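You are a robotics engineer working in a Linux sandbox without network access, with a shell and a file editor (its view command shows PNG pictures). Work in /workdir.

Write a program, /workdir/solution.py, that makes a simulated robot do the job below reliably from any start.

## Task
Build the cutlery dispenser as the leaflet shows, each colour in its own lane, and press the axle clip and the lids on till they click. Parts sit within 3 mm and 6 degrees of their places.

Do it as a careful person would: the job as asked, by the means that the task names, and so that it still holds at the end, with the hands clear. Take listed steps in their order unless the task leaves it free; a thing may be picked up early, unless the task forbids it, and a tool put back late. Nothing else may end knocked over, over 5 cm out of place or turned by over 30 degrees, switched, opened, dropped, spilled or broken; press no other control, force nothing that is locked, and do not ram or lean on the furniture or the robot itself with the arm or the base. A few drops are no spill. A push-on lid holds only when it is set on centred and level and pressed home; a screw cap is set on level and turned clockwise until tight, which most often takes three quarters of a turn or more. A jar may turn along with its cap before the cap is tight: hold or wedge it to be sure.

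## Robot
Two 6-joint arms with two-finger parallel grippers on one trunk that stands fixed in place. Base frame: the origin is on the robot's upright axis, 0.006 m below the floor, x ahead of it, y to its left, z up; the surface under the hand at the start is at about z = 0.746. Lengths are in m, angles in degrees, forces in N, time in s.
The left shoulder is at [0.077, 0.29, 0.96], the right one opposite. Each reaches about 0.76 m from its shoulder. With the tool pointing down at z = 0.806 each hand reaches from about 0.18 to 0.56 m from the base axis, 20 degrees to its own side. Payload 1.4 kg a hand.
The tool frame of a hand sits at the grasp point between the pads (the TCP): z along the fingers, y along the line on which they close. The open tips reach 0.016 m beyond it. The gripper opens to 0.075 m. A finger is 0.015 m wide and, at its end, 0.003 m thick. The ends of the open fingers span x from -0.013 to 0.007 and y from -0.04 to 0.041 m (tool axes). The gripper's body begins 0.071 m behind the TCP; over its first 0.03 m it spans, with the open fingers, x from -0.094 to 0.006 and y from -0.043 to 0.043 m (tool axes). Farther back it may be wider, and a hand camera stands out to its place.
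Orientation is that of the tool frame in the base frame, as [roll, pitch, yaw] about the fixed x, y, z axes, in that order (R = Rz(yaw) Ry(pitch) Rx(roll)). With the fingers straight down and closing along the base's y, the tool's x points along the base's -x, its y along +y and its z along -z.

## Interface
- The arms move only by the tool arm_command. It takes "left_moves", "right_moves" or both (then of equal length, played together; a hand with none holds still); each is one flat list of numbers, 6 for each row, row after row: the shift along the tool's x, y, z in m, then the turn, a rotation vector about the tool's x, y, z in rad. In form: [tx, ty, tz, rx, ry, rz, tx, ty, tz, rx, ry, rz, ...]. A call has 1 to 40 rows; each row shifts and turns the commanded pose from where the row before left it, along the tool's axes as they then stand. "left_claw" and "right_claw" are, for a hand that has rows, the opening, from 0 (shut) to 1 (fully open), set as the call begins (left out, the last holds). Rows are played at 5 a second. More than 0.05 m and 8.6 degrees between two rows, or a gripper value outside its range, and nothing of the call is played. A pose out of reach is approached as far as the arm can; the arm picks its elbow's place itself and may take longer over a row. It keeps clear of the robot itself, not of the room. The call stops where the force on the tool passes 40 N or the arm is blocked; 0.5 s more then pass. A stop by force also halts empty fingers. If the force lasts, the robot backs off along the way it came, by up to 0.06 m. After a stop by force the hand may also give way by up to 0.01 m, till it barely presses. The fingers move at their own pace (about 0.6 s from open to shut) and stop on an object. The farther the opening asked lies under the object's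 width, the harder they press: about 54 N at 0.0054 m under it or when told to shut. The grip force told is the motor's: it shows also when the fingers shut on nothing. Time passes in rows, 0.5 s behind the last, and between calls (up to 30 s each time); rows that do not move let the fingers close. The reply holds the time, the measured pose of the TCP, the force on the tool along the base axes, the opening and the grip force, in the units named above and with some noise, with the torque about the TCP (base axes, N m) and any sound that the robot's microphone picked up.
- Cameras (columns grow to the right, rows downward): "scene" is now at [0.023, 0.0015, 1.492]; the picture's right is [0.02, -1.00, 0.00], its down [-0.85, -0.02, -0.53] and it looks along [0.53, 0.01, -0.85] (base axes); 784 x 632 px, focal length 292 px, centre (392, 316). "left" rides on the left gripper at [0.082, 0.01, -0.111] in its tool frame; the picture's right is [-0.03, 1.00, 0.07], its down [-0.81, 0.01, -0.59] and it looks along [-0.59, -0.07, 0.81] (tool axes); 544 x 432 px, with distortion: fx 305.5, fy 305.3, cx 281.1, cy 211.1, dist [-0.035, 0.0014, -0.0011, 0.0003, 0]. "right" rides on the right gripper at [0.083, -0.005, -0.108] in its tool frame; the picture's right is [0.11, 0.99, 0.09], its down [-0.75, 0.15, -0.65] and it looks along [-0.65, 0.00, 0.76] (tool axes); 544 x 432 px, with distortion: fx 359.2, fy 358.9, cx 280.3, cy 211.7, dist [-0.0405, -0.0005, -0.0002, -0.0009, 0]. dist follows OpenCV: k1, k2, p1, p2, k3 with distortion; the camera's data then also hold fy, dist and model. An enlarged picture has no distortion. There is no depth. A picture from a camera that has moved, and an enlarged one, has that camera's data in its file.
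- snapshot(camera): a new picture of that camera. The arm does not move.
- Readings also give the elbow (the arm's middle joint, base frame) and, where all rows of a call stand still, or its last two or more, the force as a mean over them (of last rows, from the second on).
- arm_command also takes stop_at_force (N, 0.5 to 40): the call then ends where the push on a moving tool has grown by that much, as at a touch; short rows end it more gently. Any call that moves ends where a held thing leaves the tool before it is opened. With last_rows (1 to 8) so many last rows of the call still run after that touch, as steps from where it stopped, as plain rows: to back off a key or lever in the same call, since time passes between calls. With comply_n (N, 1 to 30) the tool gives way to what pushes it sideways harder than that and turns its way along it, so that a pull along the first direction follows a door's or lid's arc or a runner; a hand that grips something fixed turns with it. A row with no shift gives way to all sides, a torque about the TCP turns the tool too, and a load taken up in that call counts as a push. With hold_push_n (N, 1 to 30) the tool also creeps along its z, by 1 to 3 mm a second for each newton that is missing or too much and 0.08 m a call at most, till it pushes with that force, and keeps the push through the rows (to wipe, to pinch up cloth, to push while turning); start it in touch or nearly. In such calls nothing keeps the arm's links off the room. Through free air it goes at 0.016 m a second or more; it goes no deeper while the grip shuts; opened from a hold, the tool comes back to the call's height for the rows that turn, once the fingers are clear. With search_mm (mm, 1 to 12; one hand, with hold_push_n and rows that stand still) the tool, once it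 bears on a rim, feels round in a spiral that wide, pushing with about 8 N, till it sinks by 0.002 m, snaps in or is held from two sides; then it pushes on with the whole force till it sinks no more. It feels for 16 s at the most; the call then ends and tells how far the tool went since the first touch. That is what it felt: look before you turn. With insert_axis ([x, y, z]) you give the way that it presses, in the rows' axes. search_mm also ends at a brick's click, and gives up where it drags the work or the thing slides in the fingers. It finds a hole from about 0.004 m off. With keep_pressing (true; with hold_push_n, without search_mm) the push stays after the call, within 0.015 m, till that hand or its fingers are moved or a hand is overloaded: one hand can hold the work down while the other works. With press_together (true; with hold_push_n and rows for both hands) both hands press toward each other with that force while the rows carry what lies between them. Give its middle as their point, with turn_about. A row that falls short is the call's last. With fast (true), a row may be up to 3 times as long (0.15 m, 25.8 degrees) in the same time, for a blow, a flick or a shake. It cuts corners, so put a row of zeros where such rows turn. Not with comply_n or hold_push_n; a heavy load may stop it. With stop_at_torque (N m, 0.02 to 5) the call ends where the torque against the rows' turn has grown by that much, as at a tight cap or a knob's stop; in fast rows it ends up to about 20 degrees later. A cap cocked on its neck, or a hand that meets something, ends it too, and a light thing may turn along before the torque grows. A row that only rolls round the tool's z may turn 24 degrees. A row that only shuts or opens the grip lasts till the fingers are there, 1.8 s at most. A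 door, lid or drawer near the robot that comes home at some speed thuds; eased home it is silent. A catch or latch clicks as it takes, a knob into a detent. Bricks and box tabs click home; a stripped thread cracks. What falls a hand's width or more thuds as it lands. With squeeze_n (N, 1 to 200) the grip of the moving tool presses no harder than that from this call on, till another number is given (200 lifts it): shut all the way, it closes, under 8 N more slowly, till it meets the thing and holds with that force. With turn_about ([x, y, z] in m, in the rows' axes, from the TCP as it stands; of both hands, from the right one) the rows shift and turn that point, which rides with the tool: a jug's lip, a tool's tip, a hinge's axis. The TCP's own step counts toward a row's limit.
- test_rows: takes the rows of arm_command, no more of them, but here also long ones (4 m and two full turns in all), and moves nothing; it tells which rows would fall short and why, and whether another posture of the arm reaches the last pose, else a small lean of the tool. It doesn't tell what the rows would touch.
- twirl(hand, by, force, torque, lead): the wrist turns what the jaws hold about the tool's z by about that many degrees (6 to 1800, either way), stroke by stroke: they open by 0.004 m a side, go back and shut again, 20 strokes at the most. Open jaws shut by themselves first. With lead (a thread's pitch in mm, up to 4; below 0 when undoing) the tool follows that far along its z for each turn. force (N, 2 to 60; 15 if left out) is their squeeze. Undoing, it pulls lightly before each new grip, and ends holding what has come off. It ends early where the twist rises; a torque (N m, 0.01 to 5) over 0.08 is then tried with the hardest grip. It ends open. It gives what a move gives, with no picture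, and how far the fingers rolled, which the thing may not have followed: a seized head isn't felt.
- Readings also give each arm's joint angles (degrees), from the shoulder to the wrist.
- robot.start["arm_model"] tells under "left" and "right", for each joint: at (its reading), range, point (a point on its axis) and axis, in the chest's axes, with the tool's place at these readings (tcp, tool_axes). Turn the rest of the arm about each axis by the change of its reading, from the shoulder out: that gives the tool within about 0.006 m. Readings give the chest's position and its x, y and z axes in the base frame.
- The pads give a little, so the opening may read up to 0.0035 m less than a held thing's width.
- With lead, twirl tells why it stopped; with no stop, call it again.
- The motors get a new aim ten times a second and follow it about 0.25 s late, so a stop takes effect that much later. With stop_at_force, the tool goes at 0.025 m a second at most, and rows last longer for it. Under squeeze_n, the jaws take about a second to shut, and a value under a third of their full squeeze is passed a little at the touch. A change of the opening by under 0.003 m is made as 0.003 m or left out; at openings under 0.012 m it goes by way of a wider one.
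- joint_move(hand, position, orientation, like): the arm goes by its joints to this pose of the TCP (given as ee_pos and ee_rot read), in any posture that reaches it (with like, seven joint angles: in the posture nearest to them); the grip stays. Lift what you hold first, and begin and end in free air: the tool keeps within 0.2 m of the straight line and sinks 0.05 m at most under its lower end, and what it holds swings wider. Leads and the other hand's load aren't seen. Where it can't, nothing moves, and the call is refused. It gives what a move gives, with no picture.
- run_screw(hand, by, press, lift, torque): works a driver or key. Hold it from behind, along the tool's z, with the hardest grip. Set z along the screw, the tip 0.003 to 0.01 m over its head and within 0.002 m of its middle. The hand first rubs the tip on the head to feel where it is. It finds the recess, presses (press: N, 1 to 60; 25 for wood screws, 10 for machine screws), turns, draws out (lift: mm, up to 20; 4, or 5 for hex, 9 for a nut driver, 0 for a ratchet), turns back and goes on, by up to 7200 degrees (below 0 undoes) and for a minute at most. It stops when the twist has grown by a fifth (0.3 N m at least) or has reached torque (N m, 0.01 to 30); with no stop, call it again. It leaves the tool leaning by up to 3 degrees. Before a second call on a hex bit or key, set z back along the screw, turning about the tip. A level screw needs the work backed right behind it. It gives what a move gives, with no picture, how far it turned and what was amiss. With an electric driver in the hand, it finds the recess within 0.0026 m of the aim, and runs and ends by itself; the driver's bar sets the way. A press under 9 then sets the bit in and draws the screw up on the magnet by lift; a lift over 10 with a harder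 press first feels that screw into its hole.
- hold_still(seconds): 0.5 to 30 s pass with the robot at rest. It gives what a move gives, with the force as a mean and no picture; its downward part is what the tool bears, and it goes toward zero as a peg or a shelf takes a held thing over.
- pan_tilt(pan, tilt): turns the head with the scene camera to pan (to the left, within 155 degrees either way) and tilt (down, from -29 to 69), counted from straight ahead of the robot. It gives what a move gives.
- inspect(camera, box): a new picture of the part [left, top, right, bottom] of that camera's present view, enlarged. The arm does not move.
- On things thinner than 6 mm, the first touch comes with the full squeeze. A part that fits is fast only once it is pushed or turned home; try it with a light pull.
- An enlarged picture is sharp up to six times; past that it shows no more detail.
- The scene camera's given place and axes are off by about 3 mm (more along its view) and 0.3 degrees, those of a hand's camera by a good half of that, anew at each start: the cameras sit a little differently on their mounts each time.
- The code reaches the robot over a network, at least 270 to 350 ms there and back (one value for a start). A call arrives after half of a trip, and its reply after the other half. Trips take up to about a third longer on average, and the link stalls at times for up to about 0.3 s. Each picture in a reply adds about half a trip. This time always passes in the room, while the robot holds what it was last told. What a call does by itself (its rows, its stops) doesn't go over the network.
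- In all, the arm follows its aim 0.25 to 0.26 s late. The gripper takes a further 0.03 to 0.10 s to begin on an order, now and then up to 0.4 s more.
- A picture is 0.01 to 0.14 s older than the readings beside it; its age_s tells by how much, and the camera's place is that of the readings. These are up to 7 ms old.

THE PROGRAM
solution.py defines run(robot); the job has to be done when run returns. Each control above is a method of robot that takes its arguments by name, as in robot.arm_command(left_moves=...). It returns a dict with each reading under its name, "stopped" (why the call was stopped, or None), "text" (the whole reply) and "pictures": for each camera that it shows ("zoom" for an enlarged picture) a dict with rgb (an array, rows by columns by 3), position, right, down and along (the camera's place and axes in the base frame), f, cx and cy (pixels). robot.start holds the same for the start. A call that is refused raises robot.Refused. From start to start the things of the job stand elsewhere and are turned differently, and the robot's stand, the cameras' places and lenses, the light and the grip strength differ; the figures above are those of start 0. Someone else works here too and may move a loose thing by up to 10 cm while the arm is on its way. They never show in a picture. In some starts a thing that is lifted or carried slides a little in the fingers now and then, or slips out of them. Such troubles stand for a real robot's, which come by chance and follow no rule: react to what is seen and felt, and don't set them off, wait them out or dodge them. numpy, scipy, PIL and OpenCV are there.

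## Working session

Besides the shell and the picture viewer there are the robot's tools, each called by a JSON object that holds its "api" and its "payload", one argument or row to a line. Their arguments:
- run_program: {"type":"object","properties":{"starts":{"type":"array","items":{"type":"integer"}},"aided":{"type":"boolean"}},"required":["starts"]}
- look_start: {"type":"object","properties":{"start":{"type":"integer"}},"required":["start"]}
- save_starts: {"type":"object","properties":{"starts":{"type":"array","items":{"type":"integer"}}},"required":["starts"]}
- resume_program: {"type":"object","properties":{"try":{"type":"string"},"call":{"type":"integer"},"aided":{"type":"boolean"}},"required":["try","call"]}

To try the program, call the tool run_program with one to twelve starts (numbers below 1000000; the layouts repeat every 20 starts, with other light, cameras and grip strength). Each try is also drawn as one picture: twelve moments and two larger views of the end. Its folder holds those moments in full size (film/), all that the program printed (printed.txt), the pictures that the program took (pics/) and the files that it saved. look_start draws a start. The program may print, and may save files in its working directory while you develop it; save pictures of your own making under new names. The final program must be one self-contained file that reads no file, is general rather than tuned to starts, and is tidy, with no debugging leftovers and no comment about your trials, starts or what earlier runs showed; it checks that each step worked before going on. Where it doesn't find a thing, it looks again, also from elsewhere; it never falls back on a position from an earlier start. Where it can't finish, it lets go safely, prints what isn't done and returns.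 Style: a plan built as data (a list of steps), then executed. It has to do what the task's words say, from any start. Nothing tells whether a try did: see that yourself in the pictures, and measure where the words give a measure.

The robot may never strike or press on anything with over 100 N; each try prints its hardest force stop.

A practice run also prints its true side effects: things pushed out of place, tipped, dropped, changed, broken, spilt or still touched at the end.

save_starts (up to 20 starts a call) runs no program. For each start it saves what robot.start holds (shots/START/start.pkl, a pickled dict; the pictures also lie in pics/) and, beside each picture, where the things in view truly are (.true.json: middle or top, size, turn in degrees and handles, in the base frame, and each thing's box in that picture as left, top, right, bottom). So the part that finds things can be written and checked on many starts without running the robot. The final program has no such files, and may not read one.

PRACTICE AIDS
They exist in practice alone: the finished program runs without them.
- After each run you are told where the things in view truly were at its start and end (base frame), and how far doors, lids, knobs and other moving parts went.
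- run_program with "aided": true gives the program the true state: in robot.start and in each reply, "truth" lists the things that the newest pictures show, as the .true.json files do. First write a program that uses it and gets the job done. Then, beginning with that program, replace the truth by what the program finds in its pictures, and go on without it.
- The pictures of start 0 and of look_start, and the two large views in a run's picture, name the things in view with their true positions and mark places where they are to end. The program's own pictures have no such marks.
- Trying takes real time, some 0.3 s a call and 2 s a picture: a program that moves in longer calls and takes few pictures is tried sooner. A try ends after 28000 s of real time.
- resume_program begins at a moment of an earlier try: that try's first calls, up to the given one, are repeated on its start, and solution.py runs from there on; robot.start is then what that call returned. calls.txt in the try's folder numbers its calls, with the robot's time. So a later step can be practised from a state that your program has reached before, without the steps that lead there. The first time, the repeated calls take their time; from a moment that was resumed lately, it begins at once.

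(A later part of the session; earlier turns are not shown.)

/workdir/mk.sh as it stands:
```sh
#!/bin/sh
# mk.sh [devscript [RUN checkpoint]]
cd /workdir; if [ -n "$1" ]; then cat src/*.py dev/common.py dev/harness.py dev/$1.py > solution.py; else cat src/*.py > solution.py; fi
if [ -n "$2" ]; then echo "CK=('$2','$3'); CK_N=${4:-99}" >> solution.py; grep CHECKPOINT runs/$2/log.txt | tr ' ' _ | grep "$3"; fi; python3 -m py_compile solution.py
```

```bash
cd /workdir && ./mk.sh try1 && wc -l src/*.py solution.py && cat src/h_builder.py src/i_plan.py
```

```text
   229 src/a_geometry.py
   207 src/b_models.py
   326 src/c_vision.py
   327 src/d_world.py
   176 src/e_arm.py
   282 src/f_planner.py
   100 src/g_eyes.py
   446 src/h_builder.py
    56 src/i_plan.py
  2290 solution.py
  4439 total


# ---------------------------------------------------------------- the work

FINGERTIPS = box((-12, 12), (-12, 12), [10]) * MM
ONE_SIDE_FIRST = ((-2.5, -2, 6), (-2.5, -2, -4), (-2, 6, -5), (-1, 3, -9))


class Builder:
    """Carries out the steps of the plan."""

    def __init__(self, robot):
        self.robot = robot
        self.world = World(robot.start)
        self.eyes, self.planner = Eyes(robot, self.world), Planner(self.world)
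        self.arms = {side: Arm(robot, self.world, side) for side in SIDES}
        self.lanes, self.turned, self.grips = {}, {}, {}

    # ---- getting ready

    def survey(self):
        """Finds every part and reads the lanes' colours."""
        for arm in self.arms.values():
            arm.jump(resting(arm.side))
        self.robot.pan_tilt(pan=0, tilt=55)
        self.eyes.view("scene")
        self.take_stock()
        self.world.rests = {part.kind: self.world.frame(part) for part in self.world.parts if part.kind in RESTS}
        self.lanes = self.eyes.lanes()

    def take_stock(self):
        """Looks whether the loose parts are where they were, and seeks those that are not."""
        world = self.world
        for arm in self.arms.values():
            self.park(arm)
        loose = [part for part in world.parts if world.parent[part] == "table"]
        views = loose and [self.eyes.view("scene", np.vstack([self.eyes.corners(part) for part in loose]))]
        for part in loose:
            score = self.eyes.rematch(views, part, NUDGED)
            if score is not None and score < 0.6 and part != STAND:
                world.forget(part)
        missing = [part for part in KIT if part not in world.parts]
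        views = missing and self.eyes.overview()
        for part in missing:
            self.eyes.locate(part, views)

    def calibrate(self, arm):
        """Learns an arm's errors from how its camera sees the fingers and the kit."""
        world, side = self.world, arm.side
        inward = -1 if side == "left" else 1
        middle = carry(world.frame(STAND), [[0, 0, 0.05]])
        for aside, yaw, tilt, distance in ((0, 25, 28, 0.4), (0, 60, 15, 0.33), (0.15, -5, 20, 0.36)):
            target = self.planner.viewpoint(side, middle - [0, inward * aside, 0], inward * yaw, tilt, distance, world.parts)
            if target is not None:
                arm.travel(self.planner.route(side, target))
                views = [self.eyes.view(side)]
                world.fit(views, [(side, 1), (side, -1)])
                world.fit(views, world.parts)
        self.park(arm)

    def park(self, arm):
        if gap(arm.tool, resting(arm.side))[0] > 0.05 and not self.world.held(arm.side):
            arm.travel(self.planner.route(arm.side, resting(arm.side)))

    # ---- where parts belong

    def seat(self, part):
        """The frame that the part has in the finished dispenser."""
        world, lane = self.world, self.lanes.get(part.colour, 0)
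        base, place = world.frame(STAND), {
            "tray": (TRAY_X, 0, TRAY_Z),
            "lever": (BORE_X, lane, BORE_Z),
            "axle": (BORE_X, -SIDE, BORE_Z),
            "clip": (BORE_X, SIDE + 5.4, 55.2),
            "magazine": ((POCKET_FRONT + POCKET_BACK) / 2, lane, DECK + 0.8),
            "lid": (0, 0, MAGAZINE_HEIGHT - LID_SKIRT)}[part.kind]
        if part.kind == "lid":
            base = world.frame(Part("magazine", part.colour))
        return base @ world.sized(shift(*place)) @ self.turned.get(part, pose())

    def short_of_seat(self, part, distance):
        return self.seat(part) @ shift(*np.multiply(HANDLING[part.kind].way_out, distance))

    def depth(self, part):
        return HANDLING[part.kind].depth * self.world.scale * MM

    def way_to_go(self, part):
        return step_between(self.seat(part), self.world.frame(part))[:3] @ HANDLING[part.kind].way_out

    def has_entered(self, part):
        to_go = self.way_to_go(part)
        return to_go < self.depth(part) and gap(self.short_of_seat(part, to_go), self.world.frame(part))[0] < 0.01

    def is_seated(self, part):
        gaps = [gap(self.seat(part) @ likeness, self.world.frame(part)) for likeness in HANDLING[part.kind].likenesses]
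        return any(distance < 2.3 * MM and angle < 5.5 * DEG for distance, angle in gaps)

    # ---- taking parts

    def seating(self, part, spare):
        """Frames that the part passes as it is seated, and one for the hand's way out."""
        there = self.short_of_seat(part, spare)
        return [there, raised(there, 0.035), self.short_of_seat(part, self.depth(part) + 0.02)]

    def present_grip(self, side):
        return self.grips[side].slid_to(self.world, self.world.value[self.world.held(side)])

    def fetch(self, part, spare=0.0):
        """Gets the part into a hand that can seat it, if need be from hand to hand, and returns that arm."""
        world, planner, seating = self.world, self.planner, self.seating(part, spare)
        side = world.parent.get(part)
        if side in SIDES:
            takes = [Hold(0, side, self.present_grip(side), pose())]
            puts = planner.holds(part, seating, [takes[0].grip], [side]) or planner.holds(part, seating)
        else:
            self.take_stock()
            if part not in world.parts:
                raise Setback(f"the {part} is not to be seen")
            takes = planner.holds(part, [world.frame(part), raised(world.frame(part), 0.04)], HANDLING[part.kind].any_grips)
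            puts = planner.holds(part, seating)
        holds, likeness = planner.relay(part, takes, puts)
        self.turned[part] = self.turned.get(part, pose()) @ likeness
        if side not in SIDES:
            self.lift(self.grasp(part, holds[0]))
        for hold in holds[1:]:
            self.hand_over(part, hold)
        return self.arms[holds[-1].side]

    def grasp(self, part, hold):
        world, arm, grip = self.world, self.arms[hold.side], hold.grip

        def target(height):
            return raised(world.frame(part) @ grip.tool(world), height)

        world.relabel(part, hold.likeness)
        self.park(self.arms[other(arm.side)])
        arm.travel(self.planner.route(arm.side, target(0.04)), grip.opening(world))
        for height, doubt in ((0.03, 3), (0.005, 0.5)):
            views = [self.eyes.view(arm.side)]
            world.fit(views, [known for known in world.parts if known != part])
            world.unsettle(part, spreads((doubt, doubt, 0.3), (0.2, 0.2, doubt)))
            if (self.eyes.match(views, part) or 0) < world.GOOD_MATCH:
                world.forget(part)
                raise Setback(f"the {part} is not where it was")
            arm.glide(target(height))
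        self.eyes.match([self.eyes.view(arm.side)], part)
        arm.settle(target(0), FINGERTIPS, np.eye(3), 1.2 * MM)
        self.close_on(arm, part, grip)
        return arm

    def lift(self, arm):
        world, start = self.world, arm.tool
        for height in (0.008, 0.02, 0.04):
            arm.glide(raised(start, height), thrust=Arm.NO_THRUST)
        if gap(arm.tool, raised(start, 0.04))[0] > 0.005:
            arm.glide(raised(start, 0.05), thrust=Arm.NO_THRUST)
        for loose in world.parts:
            if world.parent[loose] == "table" and gap(world.frame(loose), arm.tool)[0] < 0.3 and loose != STAND:
                world.unsettle(loose, spreads((1.5, 1.5, 0), (0, 0, 0.5)))

    def hand_over(self, part, hold):
        world, planner, grip = self.world, self.planner, hold.grip
        giver, taker = self.arms[other(hold.side)], self.arms[hold.side]

        def target(distance):
            return drawn_back(world.frame(part) @ grip.tool(world), distance)

        self.park(taker)
        world.relabel(part, hold.likeness)
        meeting = planner.meeting(giver.side, part, inverse(world.value[part]), grip.tool(world))
        if meeting is None:
            raise Setback("the hands cannot meet")
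        giver.travel(planner.route(giver.side, meeting), pace=0.025)
        taker.travel(planner.route(taker.side, target(0.05)), grip.opening(world))
        for distance in (0.025, 0.004, 0):
            self.eyes.rematch([self.eyes.view(side) for side in SIDES], part, SLID, giver.tool)
            if not planner.go_together(giver.side, part, giver.tool, target(0), grip):
                raise Setback(f"the {part} has slid")
            if distance:
                taker.glide(target(distance))
        taker.settle(target(0), FINGERTIPS, np.eye(3), MM)
        self.close_on(taker, part, grip)
        giver.set_fingers(self.grips[giver.side].opening(world))
        giver.load = Arm.EMPTY
        giver.glide(drawn_back(giver.tool, 0.05))
        self.park(giver)

    def close_on(self, arm, part, grip):
        world, handling = self.world, HANDLING[part.kind]
        arm.set_fingers(0, handling.squeeze)
        if not grip.fits(world, arm.opening):
            arm.set_fingers(grip.opening(world))
            raise Setback(f"the fingers missed the {part}")
        world.attach(part, arm.side)
        world.unsettle(part, spreads((1, 3, 1), 2.5), arm.tool)
        pads = world.frame(part) @ grip.tool(world)
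        squared = [1, 3, 5]
        rates = np.linalg.solve(twists(pads), twists(world.frame(part))) @ world.picker(part)
        world.observe(rates[squared], step_between(pads, arm.tool)[squared], spreads(0.5, 1)[squared])
        self.grips[arm.side] = grip
        arm.load = handling.weight, carry(world.value[part], part.shape.middle * world.scale)

    def let_go(self, arm, carrier):
        world, part = self.world, self.world.held(arm.side)
        if arm.pressure.any():
            arm.push(arm.tool, *Arm.NO_THRUST)
        world.attach(part, carrier)
        world.unsettle(part, spreads(1, 0.001 / part.shape.radius / DEG))
        arm.set_fingers(self.grips[arm.side].opening(world))
        arm.load = Arm.EMPTY

    # ---- seating parts

    def post_lookout(self, arm, part, spare):
        """Sets the free hand where its camera sees the held part from the side."""
        world, helper, held = self.world, self.arms[other(arm.side)], inverse(self.world.value[part])
        inward = -1 if helper.side == "left" else 1
        yaw = inward * min((inward * heading(arm.tool @ spin(z=90)) + 45) % 180 - 45, 75)
        points = carry(world.frame(part), HANDLING[part.kind].leading * world.scale * MM)
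        busy = [raised(self.short_of_seat(part, spare), height) @ held for height in (0, 0.035)]
        target = self.planner.viewpoint(helper.side, points, yaw, 35, 0.25, [part], busy)
        if target is not None:
            helper.travel(self.planner.route(helper.side, target), FULL_OPENING)

    def look_at_work(self, part):
        """Pictures of a part from all cameras, each camera placed by what is already built."""
        world, views = self.world, self.eyes.views_of(part)
        world.unsettle(STAND, spreads((0.3, 0.3, 0.05), (0.01, 0.01, 0.05)))
        world.fit(views, [known for known in world.parts if STAND in (known, world.parent[known]) and known != part])
        return views

    def watch(self, arm, part):
        """Looks at the held part, which may have slid in the fingers, and at where it is to go."""
        self.world.unsettle(part, SLID / 15, arm.tool)
        self.eyes.rematch(self.look_at_work(part), part, SLID, arm.tool)

    def aim(self, part, frame):
        """The tool's frame with the held part at this one, the points that matter, and how much each way does."""
        world, handling = self.world, HANDLING[part.kind]
        way, held = frame[:3, :3] @ handling.way_out, world.value[part]
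        return frame @ inverse(held), carry(held, handling.leading * world.scale * MM), np.eye(3) - 0.6 * np.outer(way, way)

    def line_up(self, arm, part, offset):
        """Brings the held part to an offset from the mouth of its seat."""
        tolerance = HANDLING[part.kind].tolerance * MM

        def aim():
            return self.aim(part, self.short_of_seat(part, self.depth(part)) @ offset)

        arm.glide(aim()[0], 0.005)
        for _ in range(3):
            self.watch(arm, part)
            if arm.correction(*aim())[0] < 1.3 * tolerance:
                break
            arm.settle(*aim(), tolerance)

    def guide(self, arm, part, frame, force=(0, 0, 0)):
        """Moves the held part toward a frame, where it may touch, and adds a force along its axes."""
        target, points, weights = self.aim(part, frame)
        thrust = frame[:3, :3] @ force, points.mean(0)
        if gap(arm.tool, target)[0] > 0.011:
            arm.glide(target, 0.004, thrust)
        else:
            arm.nudge(arm.correction(target, points, weights)[1], thrust)

    def slide_in(self, arm, part, spare):
        """Slides the held part on until a spare distance is left, wiggling it where it sticks."""
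        depth, way_out, stalls = self.depth(part), np.array(HANDLING[part.kind].way_out), 0
        while stalls < 6:
            to_go = self.way_to_go(part)
            if to_go < spare + (1.5 if stalls else 0.5) * MM:
                return True
            stride = 0.005 if stalls else np.clip(depth - to_go, 0.005, 0.007 + depth / 15)
            wiggle = turn(2.4 * stalls * way_out)[:, 1 if way_out[2] else 2] * (stalls > 1)
            force = min(stalls, 4) * (0.4 * wiggle - (0.4 + 3 * depth) * way_out)
            self.guide(arm, part, self.short_of_seat(part, max(to_go - stride, spare - 0.002)), force)
            stalls = stalls + 1 if self.way_to_go(part) > to_go - max(MM, 0.3 * min(stride, to_go - spare)) else 0
        return False

    def insert(self, arm, part, spare=0.0):
        """Lines the held part up with its seat and slides it in, up to a spare distance."""
        world, handling, depth = self.world, HANDLING[part.kind], self.depth(part)
        way_out = np.array(handling.way_out)
        outward = np.sign(self.seat(part)[:2, 1] @ (self.seat(part)[:2, 3] - arm.chain.points[0, :2]))
        if handling.dip:
            entry = [shift(*np.array([x, y * outward, z]) * MM) @ spin(x=-handling.dip * outward) for x, y, z in ONE_SIDE_FIRST]
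        else:
            entry = [shift(*way_out * out * MM) for out in (4, -1, -5)]
        start = self.short_of_seat(part, depth + 0.014) @ entry[0]
        arm.travel(self.planner.route(arm.side, start @ inverse(world.value[part])), pace=0.025)
        self.post_lookout(arm, part, spare)
        for _ in range(4):
            self.watch(arm, part)
            if not self.planner.can_seat(arm.side, part, self.short_of_seat(part, spare)):
                raise Setback(f"the {part} has slid too far")
            self.line_up(arm, part, entry[0])
            for offset in entry[1:]:
                self.guide(arm, part, self.short_of_seat(part, depth) @ offset)
            if self.slide_in(arm, part, spare):
                return
            self.watch(arm, part)
            self.guide(arm, part, self.short_of_seat(part, depth + 0.014))
        raise Setback(f"the {part} does not go in")

    def centre(self, arm, part):
        """Shifts the held part to the middle of the play that its seat leaves."""
        for _ in range(3):
            self.watch(arm, part)
            if arm.correction(*self.aim(part, self.seat(part)))[0] < 1.6 * MM:
                break
            self.guide(arm, part, self.seat(part))

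    def find_again(self, part):
        """Looks at a part that has been let go."""
        if (self.eyes.rematch(self.look_at_work(part), part, FALLEN) or 0) < self.world.GOOD_MATCH:
            self.world.forget(part)
            raise Setback(f"the {part} is not where it was let go")

    def check(self, arm, part):
        """Draws the open hand up and looks whether the part sits in its place."""
        arm.glide(raised(arm.tool, 0.035))
        self.find_again(part)
        if not self.is_seated(part):
            raise Setback(f"the {part} is not in its place")

    def put_in(self, part):
        arm = self.fetch(part)
        self.insert(arm, part)
        self.centre(arm, part)
        self.let_go(arm, STAND)
        self.check(arm, part)

    def thread(self, part):
        """Leads the axle by its shaft until it stays in the bores, and from there on by its head."""
        world, spare = self.world, 0.56 * self.depth(part)
        if world.parent.get(part) != STAND:
            arm = self.fetch(part, spare)
            self.insert(arm, part, spare)
            self.let_go(arm, STAND)
            arm.glide(raised(arm.tool, 0.035))
        here = world.frame(part)
        self.turned[part] = self.turned[part] @ spin(y=step_between(self.seat(part), here)[4] / DEG)
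        holds = self.planner.holds(part, [here, raised(here, 0.04), *self.seating(part, 0)[:2]])
        if not holds:
            raise Setback(f"no grip serves for the {part}")
        self.turned[part] = self.turned[part] @ holds[0].likeness
        arm = self.grasp(part, holds[0])
        self.slide_in(arm, part, -0.003)
        self.let_go(arm, STAND)
        self.check(arm, part)

    # ---- pressing

    def bear_down(self, arm, target, point):
        """Presses harder and harder until there is a click, and tells whether there was one."""
        clicks = arm.clicks
        for force in (4, 9, 14, 19, 24, 28, 32):
            arm.push(target, -force * UP, point)
            if arm.clicks > clicks:
                break
        arm.push(arm.tool, np.zeros(3), point, rows=6)
        return arm.clicks > clicks

    def snap_on(self, part):
        """Presses the clip on with the hand that holds it."""
        arm = self.fetch(part)
        self.insert(arm, part, 0.005)
        held = self.world.value[part]
        if not self.bear_down(arm, self.seat(part) @ inverse(held), carry(held, [0, 0, 0.01])):
            raise Setback(f"the {part} did not click")
        self.let_go(arm, STAND)
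        self.check(arm, part)

    def press_on(self, part):
        """Sets a lid on its magazine, and presses on its middle with the fingertips."""
        world, planner = self.world, self.planner
        arm = self.fetch(part)
        self.insert(arm, part, 0.004)
        self.let_go(arm, Part("magazine", part.colour))
        arm.glide(raised(arm.tool, 0.035))
        self.find_again(part)
        holds = planner.holds(part, self.seating(part, 0)[:2], PRESSES)
        if not holds:
            raise Setback(f"no hand reaches the {part}")
        hold = min(holds, key=lambda hold: hold.cost + (hold.side != arm.side))
        arm, tool = self.arms[hold.side], hold.likeness @ hold.grip.tool(world)
        self.park(self.arms[other(arm.side)])
        arm.travel(planner.route(arm.side, raised(world.frame(part), 0.025) @ tool))
        arm.set_fingers(0.022)
        self.find_again(part)
        arm.glide(raised(world.frame(part), 0.003) @ tool)
        clicked = self.bear_down(arm, self.seat(part) @ tool, FINGER_CORNER)
        world.unsettle(part, spreads((1, 1, 4), 1))
        self.check(arm, part)
        if not clicked:
            raise Setback(f"the {part} did not click")

    # ---- when things go wrong

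    def recover(self):
        """Brings both hands clear of the work, with what they still hold."""
        world = self.world
        for arm in self.arms.values():
            part = world.held(arm.side)
            if part:
                arm.set_fingers(0, HANDLING[part.kind].squeeze)
                if not self.grips[arm.side].fits(world, arm.opening):
                    world.forget(part)
                    arm.load = Arm.EMPTY
                elif part == AXLE and self.has_entered(part):
                    arm.glide(self.aim(part, self.short_of_seat(part, self.depth(part) + 0.015))[0], 0.004, Arm.NO_THRUST)
            self.withdraw(arm)

    def withdraw(self, arm):
        """Moves a hand that is close to something the way that gains it most room."""
        world, planner, obstacles = self.world, self.planner, self.planner.obstacles(arm.side)

        def room(frame):
            postures = np.linspace(arm.angles, world.posture(arm.side, frame), 4)[1:]
            reached = arm.chain.slack(postures[-1]) > 0
            return sum(planner.room_along(arm.side, posture[None], obstacles) for posture in postures) if reached else -1

        if planner.room_along(arm.side, arm.angles[None], obstacles) < 0.015 or arm.tool[2, 3] < 0.82:
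            ways = [raised(arm.tool, 0.04), drawn_back(arm.tool, 0.04), shift(-0.03, 0, 0.02) @ arm.tool]
            arm.glide(max(ways, key=room), thrust=Arm.NO_THRUST)

    def put_down(self, arm):
        """Sets what a hand holds on a free spot."""
        world, planner, part = self.world, self.planner, self.world.held(arm.side)
        obstacles, held = planner.obstacles(arm.side), inverse(world.value[part])
        boards = world.frame("table")[2, 3] + 0.012
        for face in FACES[part.kind] + [pose(world.frame(part)[:3, :3])]:
            corners = carry(face, part.shape.corners * world.scale)
            lying = shift(*-corners.mean(0)[:2], boards - corners[:, 2].min()) @ face
            for x, y, yaw in itertools.product((0.38, 0.34, 0.45, 0.52), np.arange(-0.4, 0.41, 0.05), range(0, 360, 30)):
                frame = shift(x, y) @ spin(z=yaw) @ lying
                postures = world.posture(arm.side, np.array([frame, raised(frame, 0.04)]) @ held)
                if (arm.chain.slack(postures).min() > 5 and planner.room_along(arm.side, postures, obstacles) > 0.001
                        and planner.room([(part.shape, world.enlarged(frame)[None])], obstacles, floor=0) > 0.02):
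                    arm.travel(planner.route(arm.side, raised(frame, 0.03) @ held), pace=0.025)
                    arm.glide(raised(frame, -0.013) @ held, 0.004, Arm.NO_THRUST)
                    self.let_go(arm, "table")
                    arm.glide(raised(arm.tool, 0.05))
                    world.forget(part)
                    return
        raise Setback(f"there is no room to put the {part} down")


# ---------------------------------------------------------------- the plan

TRIES = 6


@dataclass(frozen=True)
class Step:
    action: str
    part: Part

    def __str__(self):
        return f"{self.action.replace('_', ' ')} the {self.part}"


def plan(lanes):
    """The leaflet's steps. The magazines come from the left, so the farthest lane is filled first."""
    return [Step("put_in", TRAY),
            *[Step("put_in", lever) for lever in LEVERS],
            Step("thread", AXLE),
            Step("snap_on", CLIP),
            *[Step("put_in", magazine) for magazine in sorted(MAGAZINES, key=lambda part: lanes[part.colour])],
            *[Step("press_on", lid) for lid in LIDS]]


def carry_out(builder, step):
    """Tries a step until it has worked, and tells whether it has."""
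    troubles = Setback, builder.robot.Refused
    for _ in range(TRIES):
        try:
            getattr(builder, step.action)(step.part)
            return True
        except troubles as trouble:
            print(f"{step}: {trouble}")
            with contextlib.suppress(*troubles):
                builder.recover()
    return False


def run(robot):
    builder = Builder(robot)
    builder.survey()
    for arm in builder.arms.values():
        builder.calibrate(arm)
    work_off(builder, plan(builder.lanes))


def work_off(builder, steps):
    while steps and carry_out(builder, steps[0]):
        steps.pop(0)
    for arm in builder.arms.values():
        if builder.world.held(arm.side):
            builder.put_down(arm)
        builder.park(arm)
    print("Not done: " + "; ".join(map(str, steps)) if steps else "The dispenser is built.")
```

{"api": "run_program", "payload": {
  "starts": [22,20],
  "aided": true
}}

```text
start 22: the program ran to its end; ended at 368 s after 188 calls; force stops 0; side effects: none; picture: runs/023_start22/film.png
truly, at the start (base frame, m): dispenser stand middle [0.554, 0.014, 0.772], turned -81.0 degrees; catch tray middle [0.342, -0.284, 0.752], turned 87.0 degrees; green lever middle [0.356, 0.379, 0.758], turned -100.0 degrees; green magazine middle [0.535, 0.222, 0.798], turned -60.0 degrees; orange lever middle [0.375, 0.195, 0.758], turned -84.0 degrees; orange magazine middle [0.517, 0.383, 0.798], turned -74.0 degrees; blue lever middle [0.365, 0.255, 0.758], turned -74.0 degrees; blue magazine middle [0.523, 0.303, 0.798], turned -70.0 degrees; lever axle middle [0.408, -0.317, 0.758], turned 177.0 degrees; green magazine lid middle [0.547, -0.323, 0.749], turned -84.0 degrees; orange magazine lid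 middle [0.536, -0.247, 0.749], turned 99.0 degrees; blue magazine lid middle [0.543, -0.415, 0.749], turned 89.0 degrees; axle clip middle [0.337, -0.405, 0.763], turned 97.0 degrees; axle board middle [0.474, -0.32, 0.746], turned -93.0 degrees; magazine board middle [0.479, 0.29, 0.74], turned -84.0 degrees
truly, at the end (base frame, m): dispenser stand middle [0.554, 0.014, 0.772], turned -81.0 degrees; catch tray middle [0.438, -0.015, 0.751], turned -81.0 degrees; green lever middle [0.468, 0.06, 0.808], turned -80.0 degrees; green magazine middle [0.537, 0.223, 0.798], turned -60.0 degrees; orange lever middle [0.479, -0.008, 0.808], turned -80.0 degrees; orange magazine middle [0.518, 0.384, 0.798], turned -74.0 degrees; blue lever middle [0.391, 0.144, 0.752], turned -89.0 degrees; blue magazine middle [0.525, 0.304, 0.798], turned -70.0 degrees; lever axle middle [0.408, -0.317, 0.758], turned 177.0 degrees; green magazine lid middle [0.547, -0.323, 0.749], turned -84.0 degrees; orange magazine lid middle [0.536, -0.247, 0.749], turned 99.0 degrees; blue magazine lid middle [0.543, -0.415, 0.749], turned 89.0 degrees; axle clip middle [0.337, -0.405, 0.763], turned 97.0 degrees; axle board middle [0.474, -0.32, 0.746], turned -93.0 degrees; magazine board middle [0.481, 0.291, 0.74], turned -84.0 degrees
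truly, parts that move: brown carton front bottom flap turns from 90 (shut) to 0 (open) degrees: 0 at the start, 0 to 0 on the way, 0 at the end
put in the tray: the left arm was stopped: out of reach
put in the green lever: the left arm was stopped: out of reach
put in the blue lever: the left arm does not reach
put in the blue lever: the left arm does not reach
put in the blue lever: the left arm does not reach
put in the blue lever: the left arm does not reach
put in the blue lever: the left arm does not reach
put in the blue lever: the left arm does not reach
Not done: put in the blue lever; thread the axle; snap on the clip; put in the blue magazine; put in the orange magazine; put in the green magazine; press on the green lid; press on the orange lid; press on the blue lid

start 20: the program ran to its end; ended at 870 s after 482 calls; force stops 0; side effects: none; picture: runs/023_start20/film.png
truly, at the start (base frame, m): dispenser stand middle [0.579, -0.052, 0.784], turned -93.0 degrees; catch tray middle [0.344, -0.275, 0.765], turned 91.0 degrees; green lever middle [0.366, 0.265, 0.772], turned -90.0 degrees; green magazine middle [0.535, 0.403, 0.808], turned 76.0 degrees; orange lever middle [0.382, 0.351, 0.772], turned -120.0 degrees; orange magazine middle [0.533, 0.329, 0.808], turned -97.0 degrees; blue lever middle [0.39, 0.439, 0.772], turned -97.0 degrees; blue magazine middle [0.519, 0.236, 0.808], turned 73.0 degrees; lever axle middle [0.406, -0.303, 0.771], turned 0.0 degrees; green magazine lid middle [0.529, -0.303, 0.762], turned -98.0 degrees; orange magazine lid middle [0.522, -0.218, 0.762], turned -91.0 degrees; blue magazine lid middle [0.511, -0.371, 0.762], turned -95.0 degrees; axle clip middle [0.328, -0.403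, 0.775], turned 96.0 degrees; axle board middle [0.467, -0.303, 0.759], turned -90.0 degrees; magazine board middle [0.483, 0.328, 0.755], turned -101.0 degrees
truly, at the end (base frame, m): dispenser stand middle [0.581, -0.057, 0.784], turned -91.0 degrees; catch tray middle [0.472, -0.064, 0.764], turned -91.0 degrees; green lever middle [0.511, -0.001, 0.817], turned -91.0 degrees; green magazine middle [0.537, 0.405, 0.808], turned 75.0 degrees; orange lever middle [0.51, -0.063, 0.817], turned -92.0 degrees; orange magazine middle [0.533, 0.331, 0.808], turned -98.0 degrees; blue lever middle [0.508, -0.127, 0.817], turned -91.0 degrees; blue magazine middle [0.518, 0.238, 0.808], turned 72.0 degrees; lever axle middle [0.526, -0.065, 0.808], turned -1.0 degrees; green magazine lid middle [0.529, -0.303, 0.762], turned -98.0 degrees; orange magazine lid middle [0.522, -0.218, 0.762], turned -92.0 degrees; blue magazine lid middle [0.511, -0.371, 0.762], turned -95.0 degrees; axle clip middle [0.328, -0.403, 0.775], turned 96.0 degrees; magazine board middle [0.484, 0.332, 0.755], turned -102.0 degrees; axle board middle [0.467, -0.303, 0.759], turned -91.0 degrees
put in the blue lever: the blue lever does not go in
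thread the axle: the right arm is not where it was sent
thread the axle: the right arm is not where it was sent
snap on the clip: no grip serves for the clip
snap on the clip: no grip serves for the clip
snap on the clip: no grip serves for the clip
snap on the clip: no grip serves for the clip
snap on the clip: no grip serves for the clip
snap on the clip: no grip serves for the clip
Not done: snap on the clip; put in the blue magazine; put in the orange magazine; put in the green magazine; press on the green lid; press on the orange lid; press on the blue lid
```

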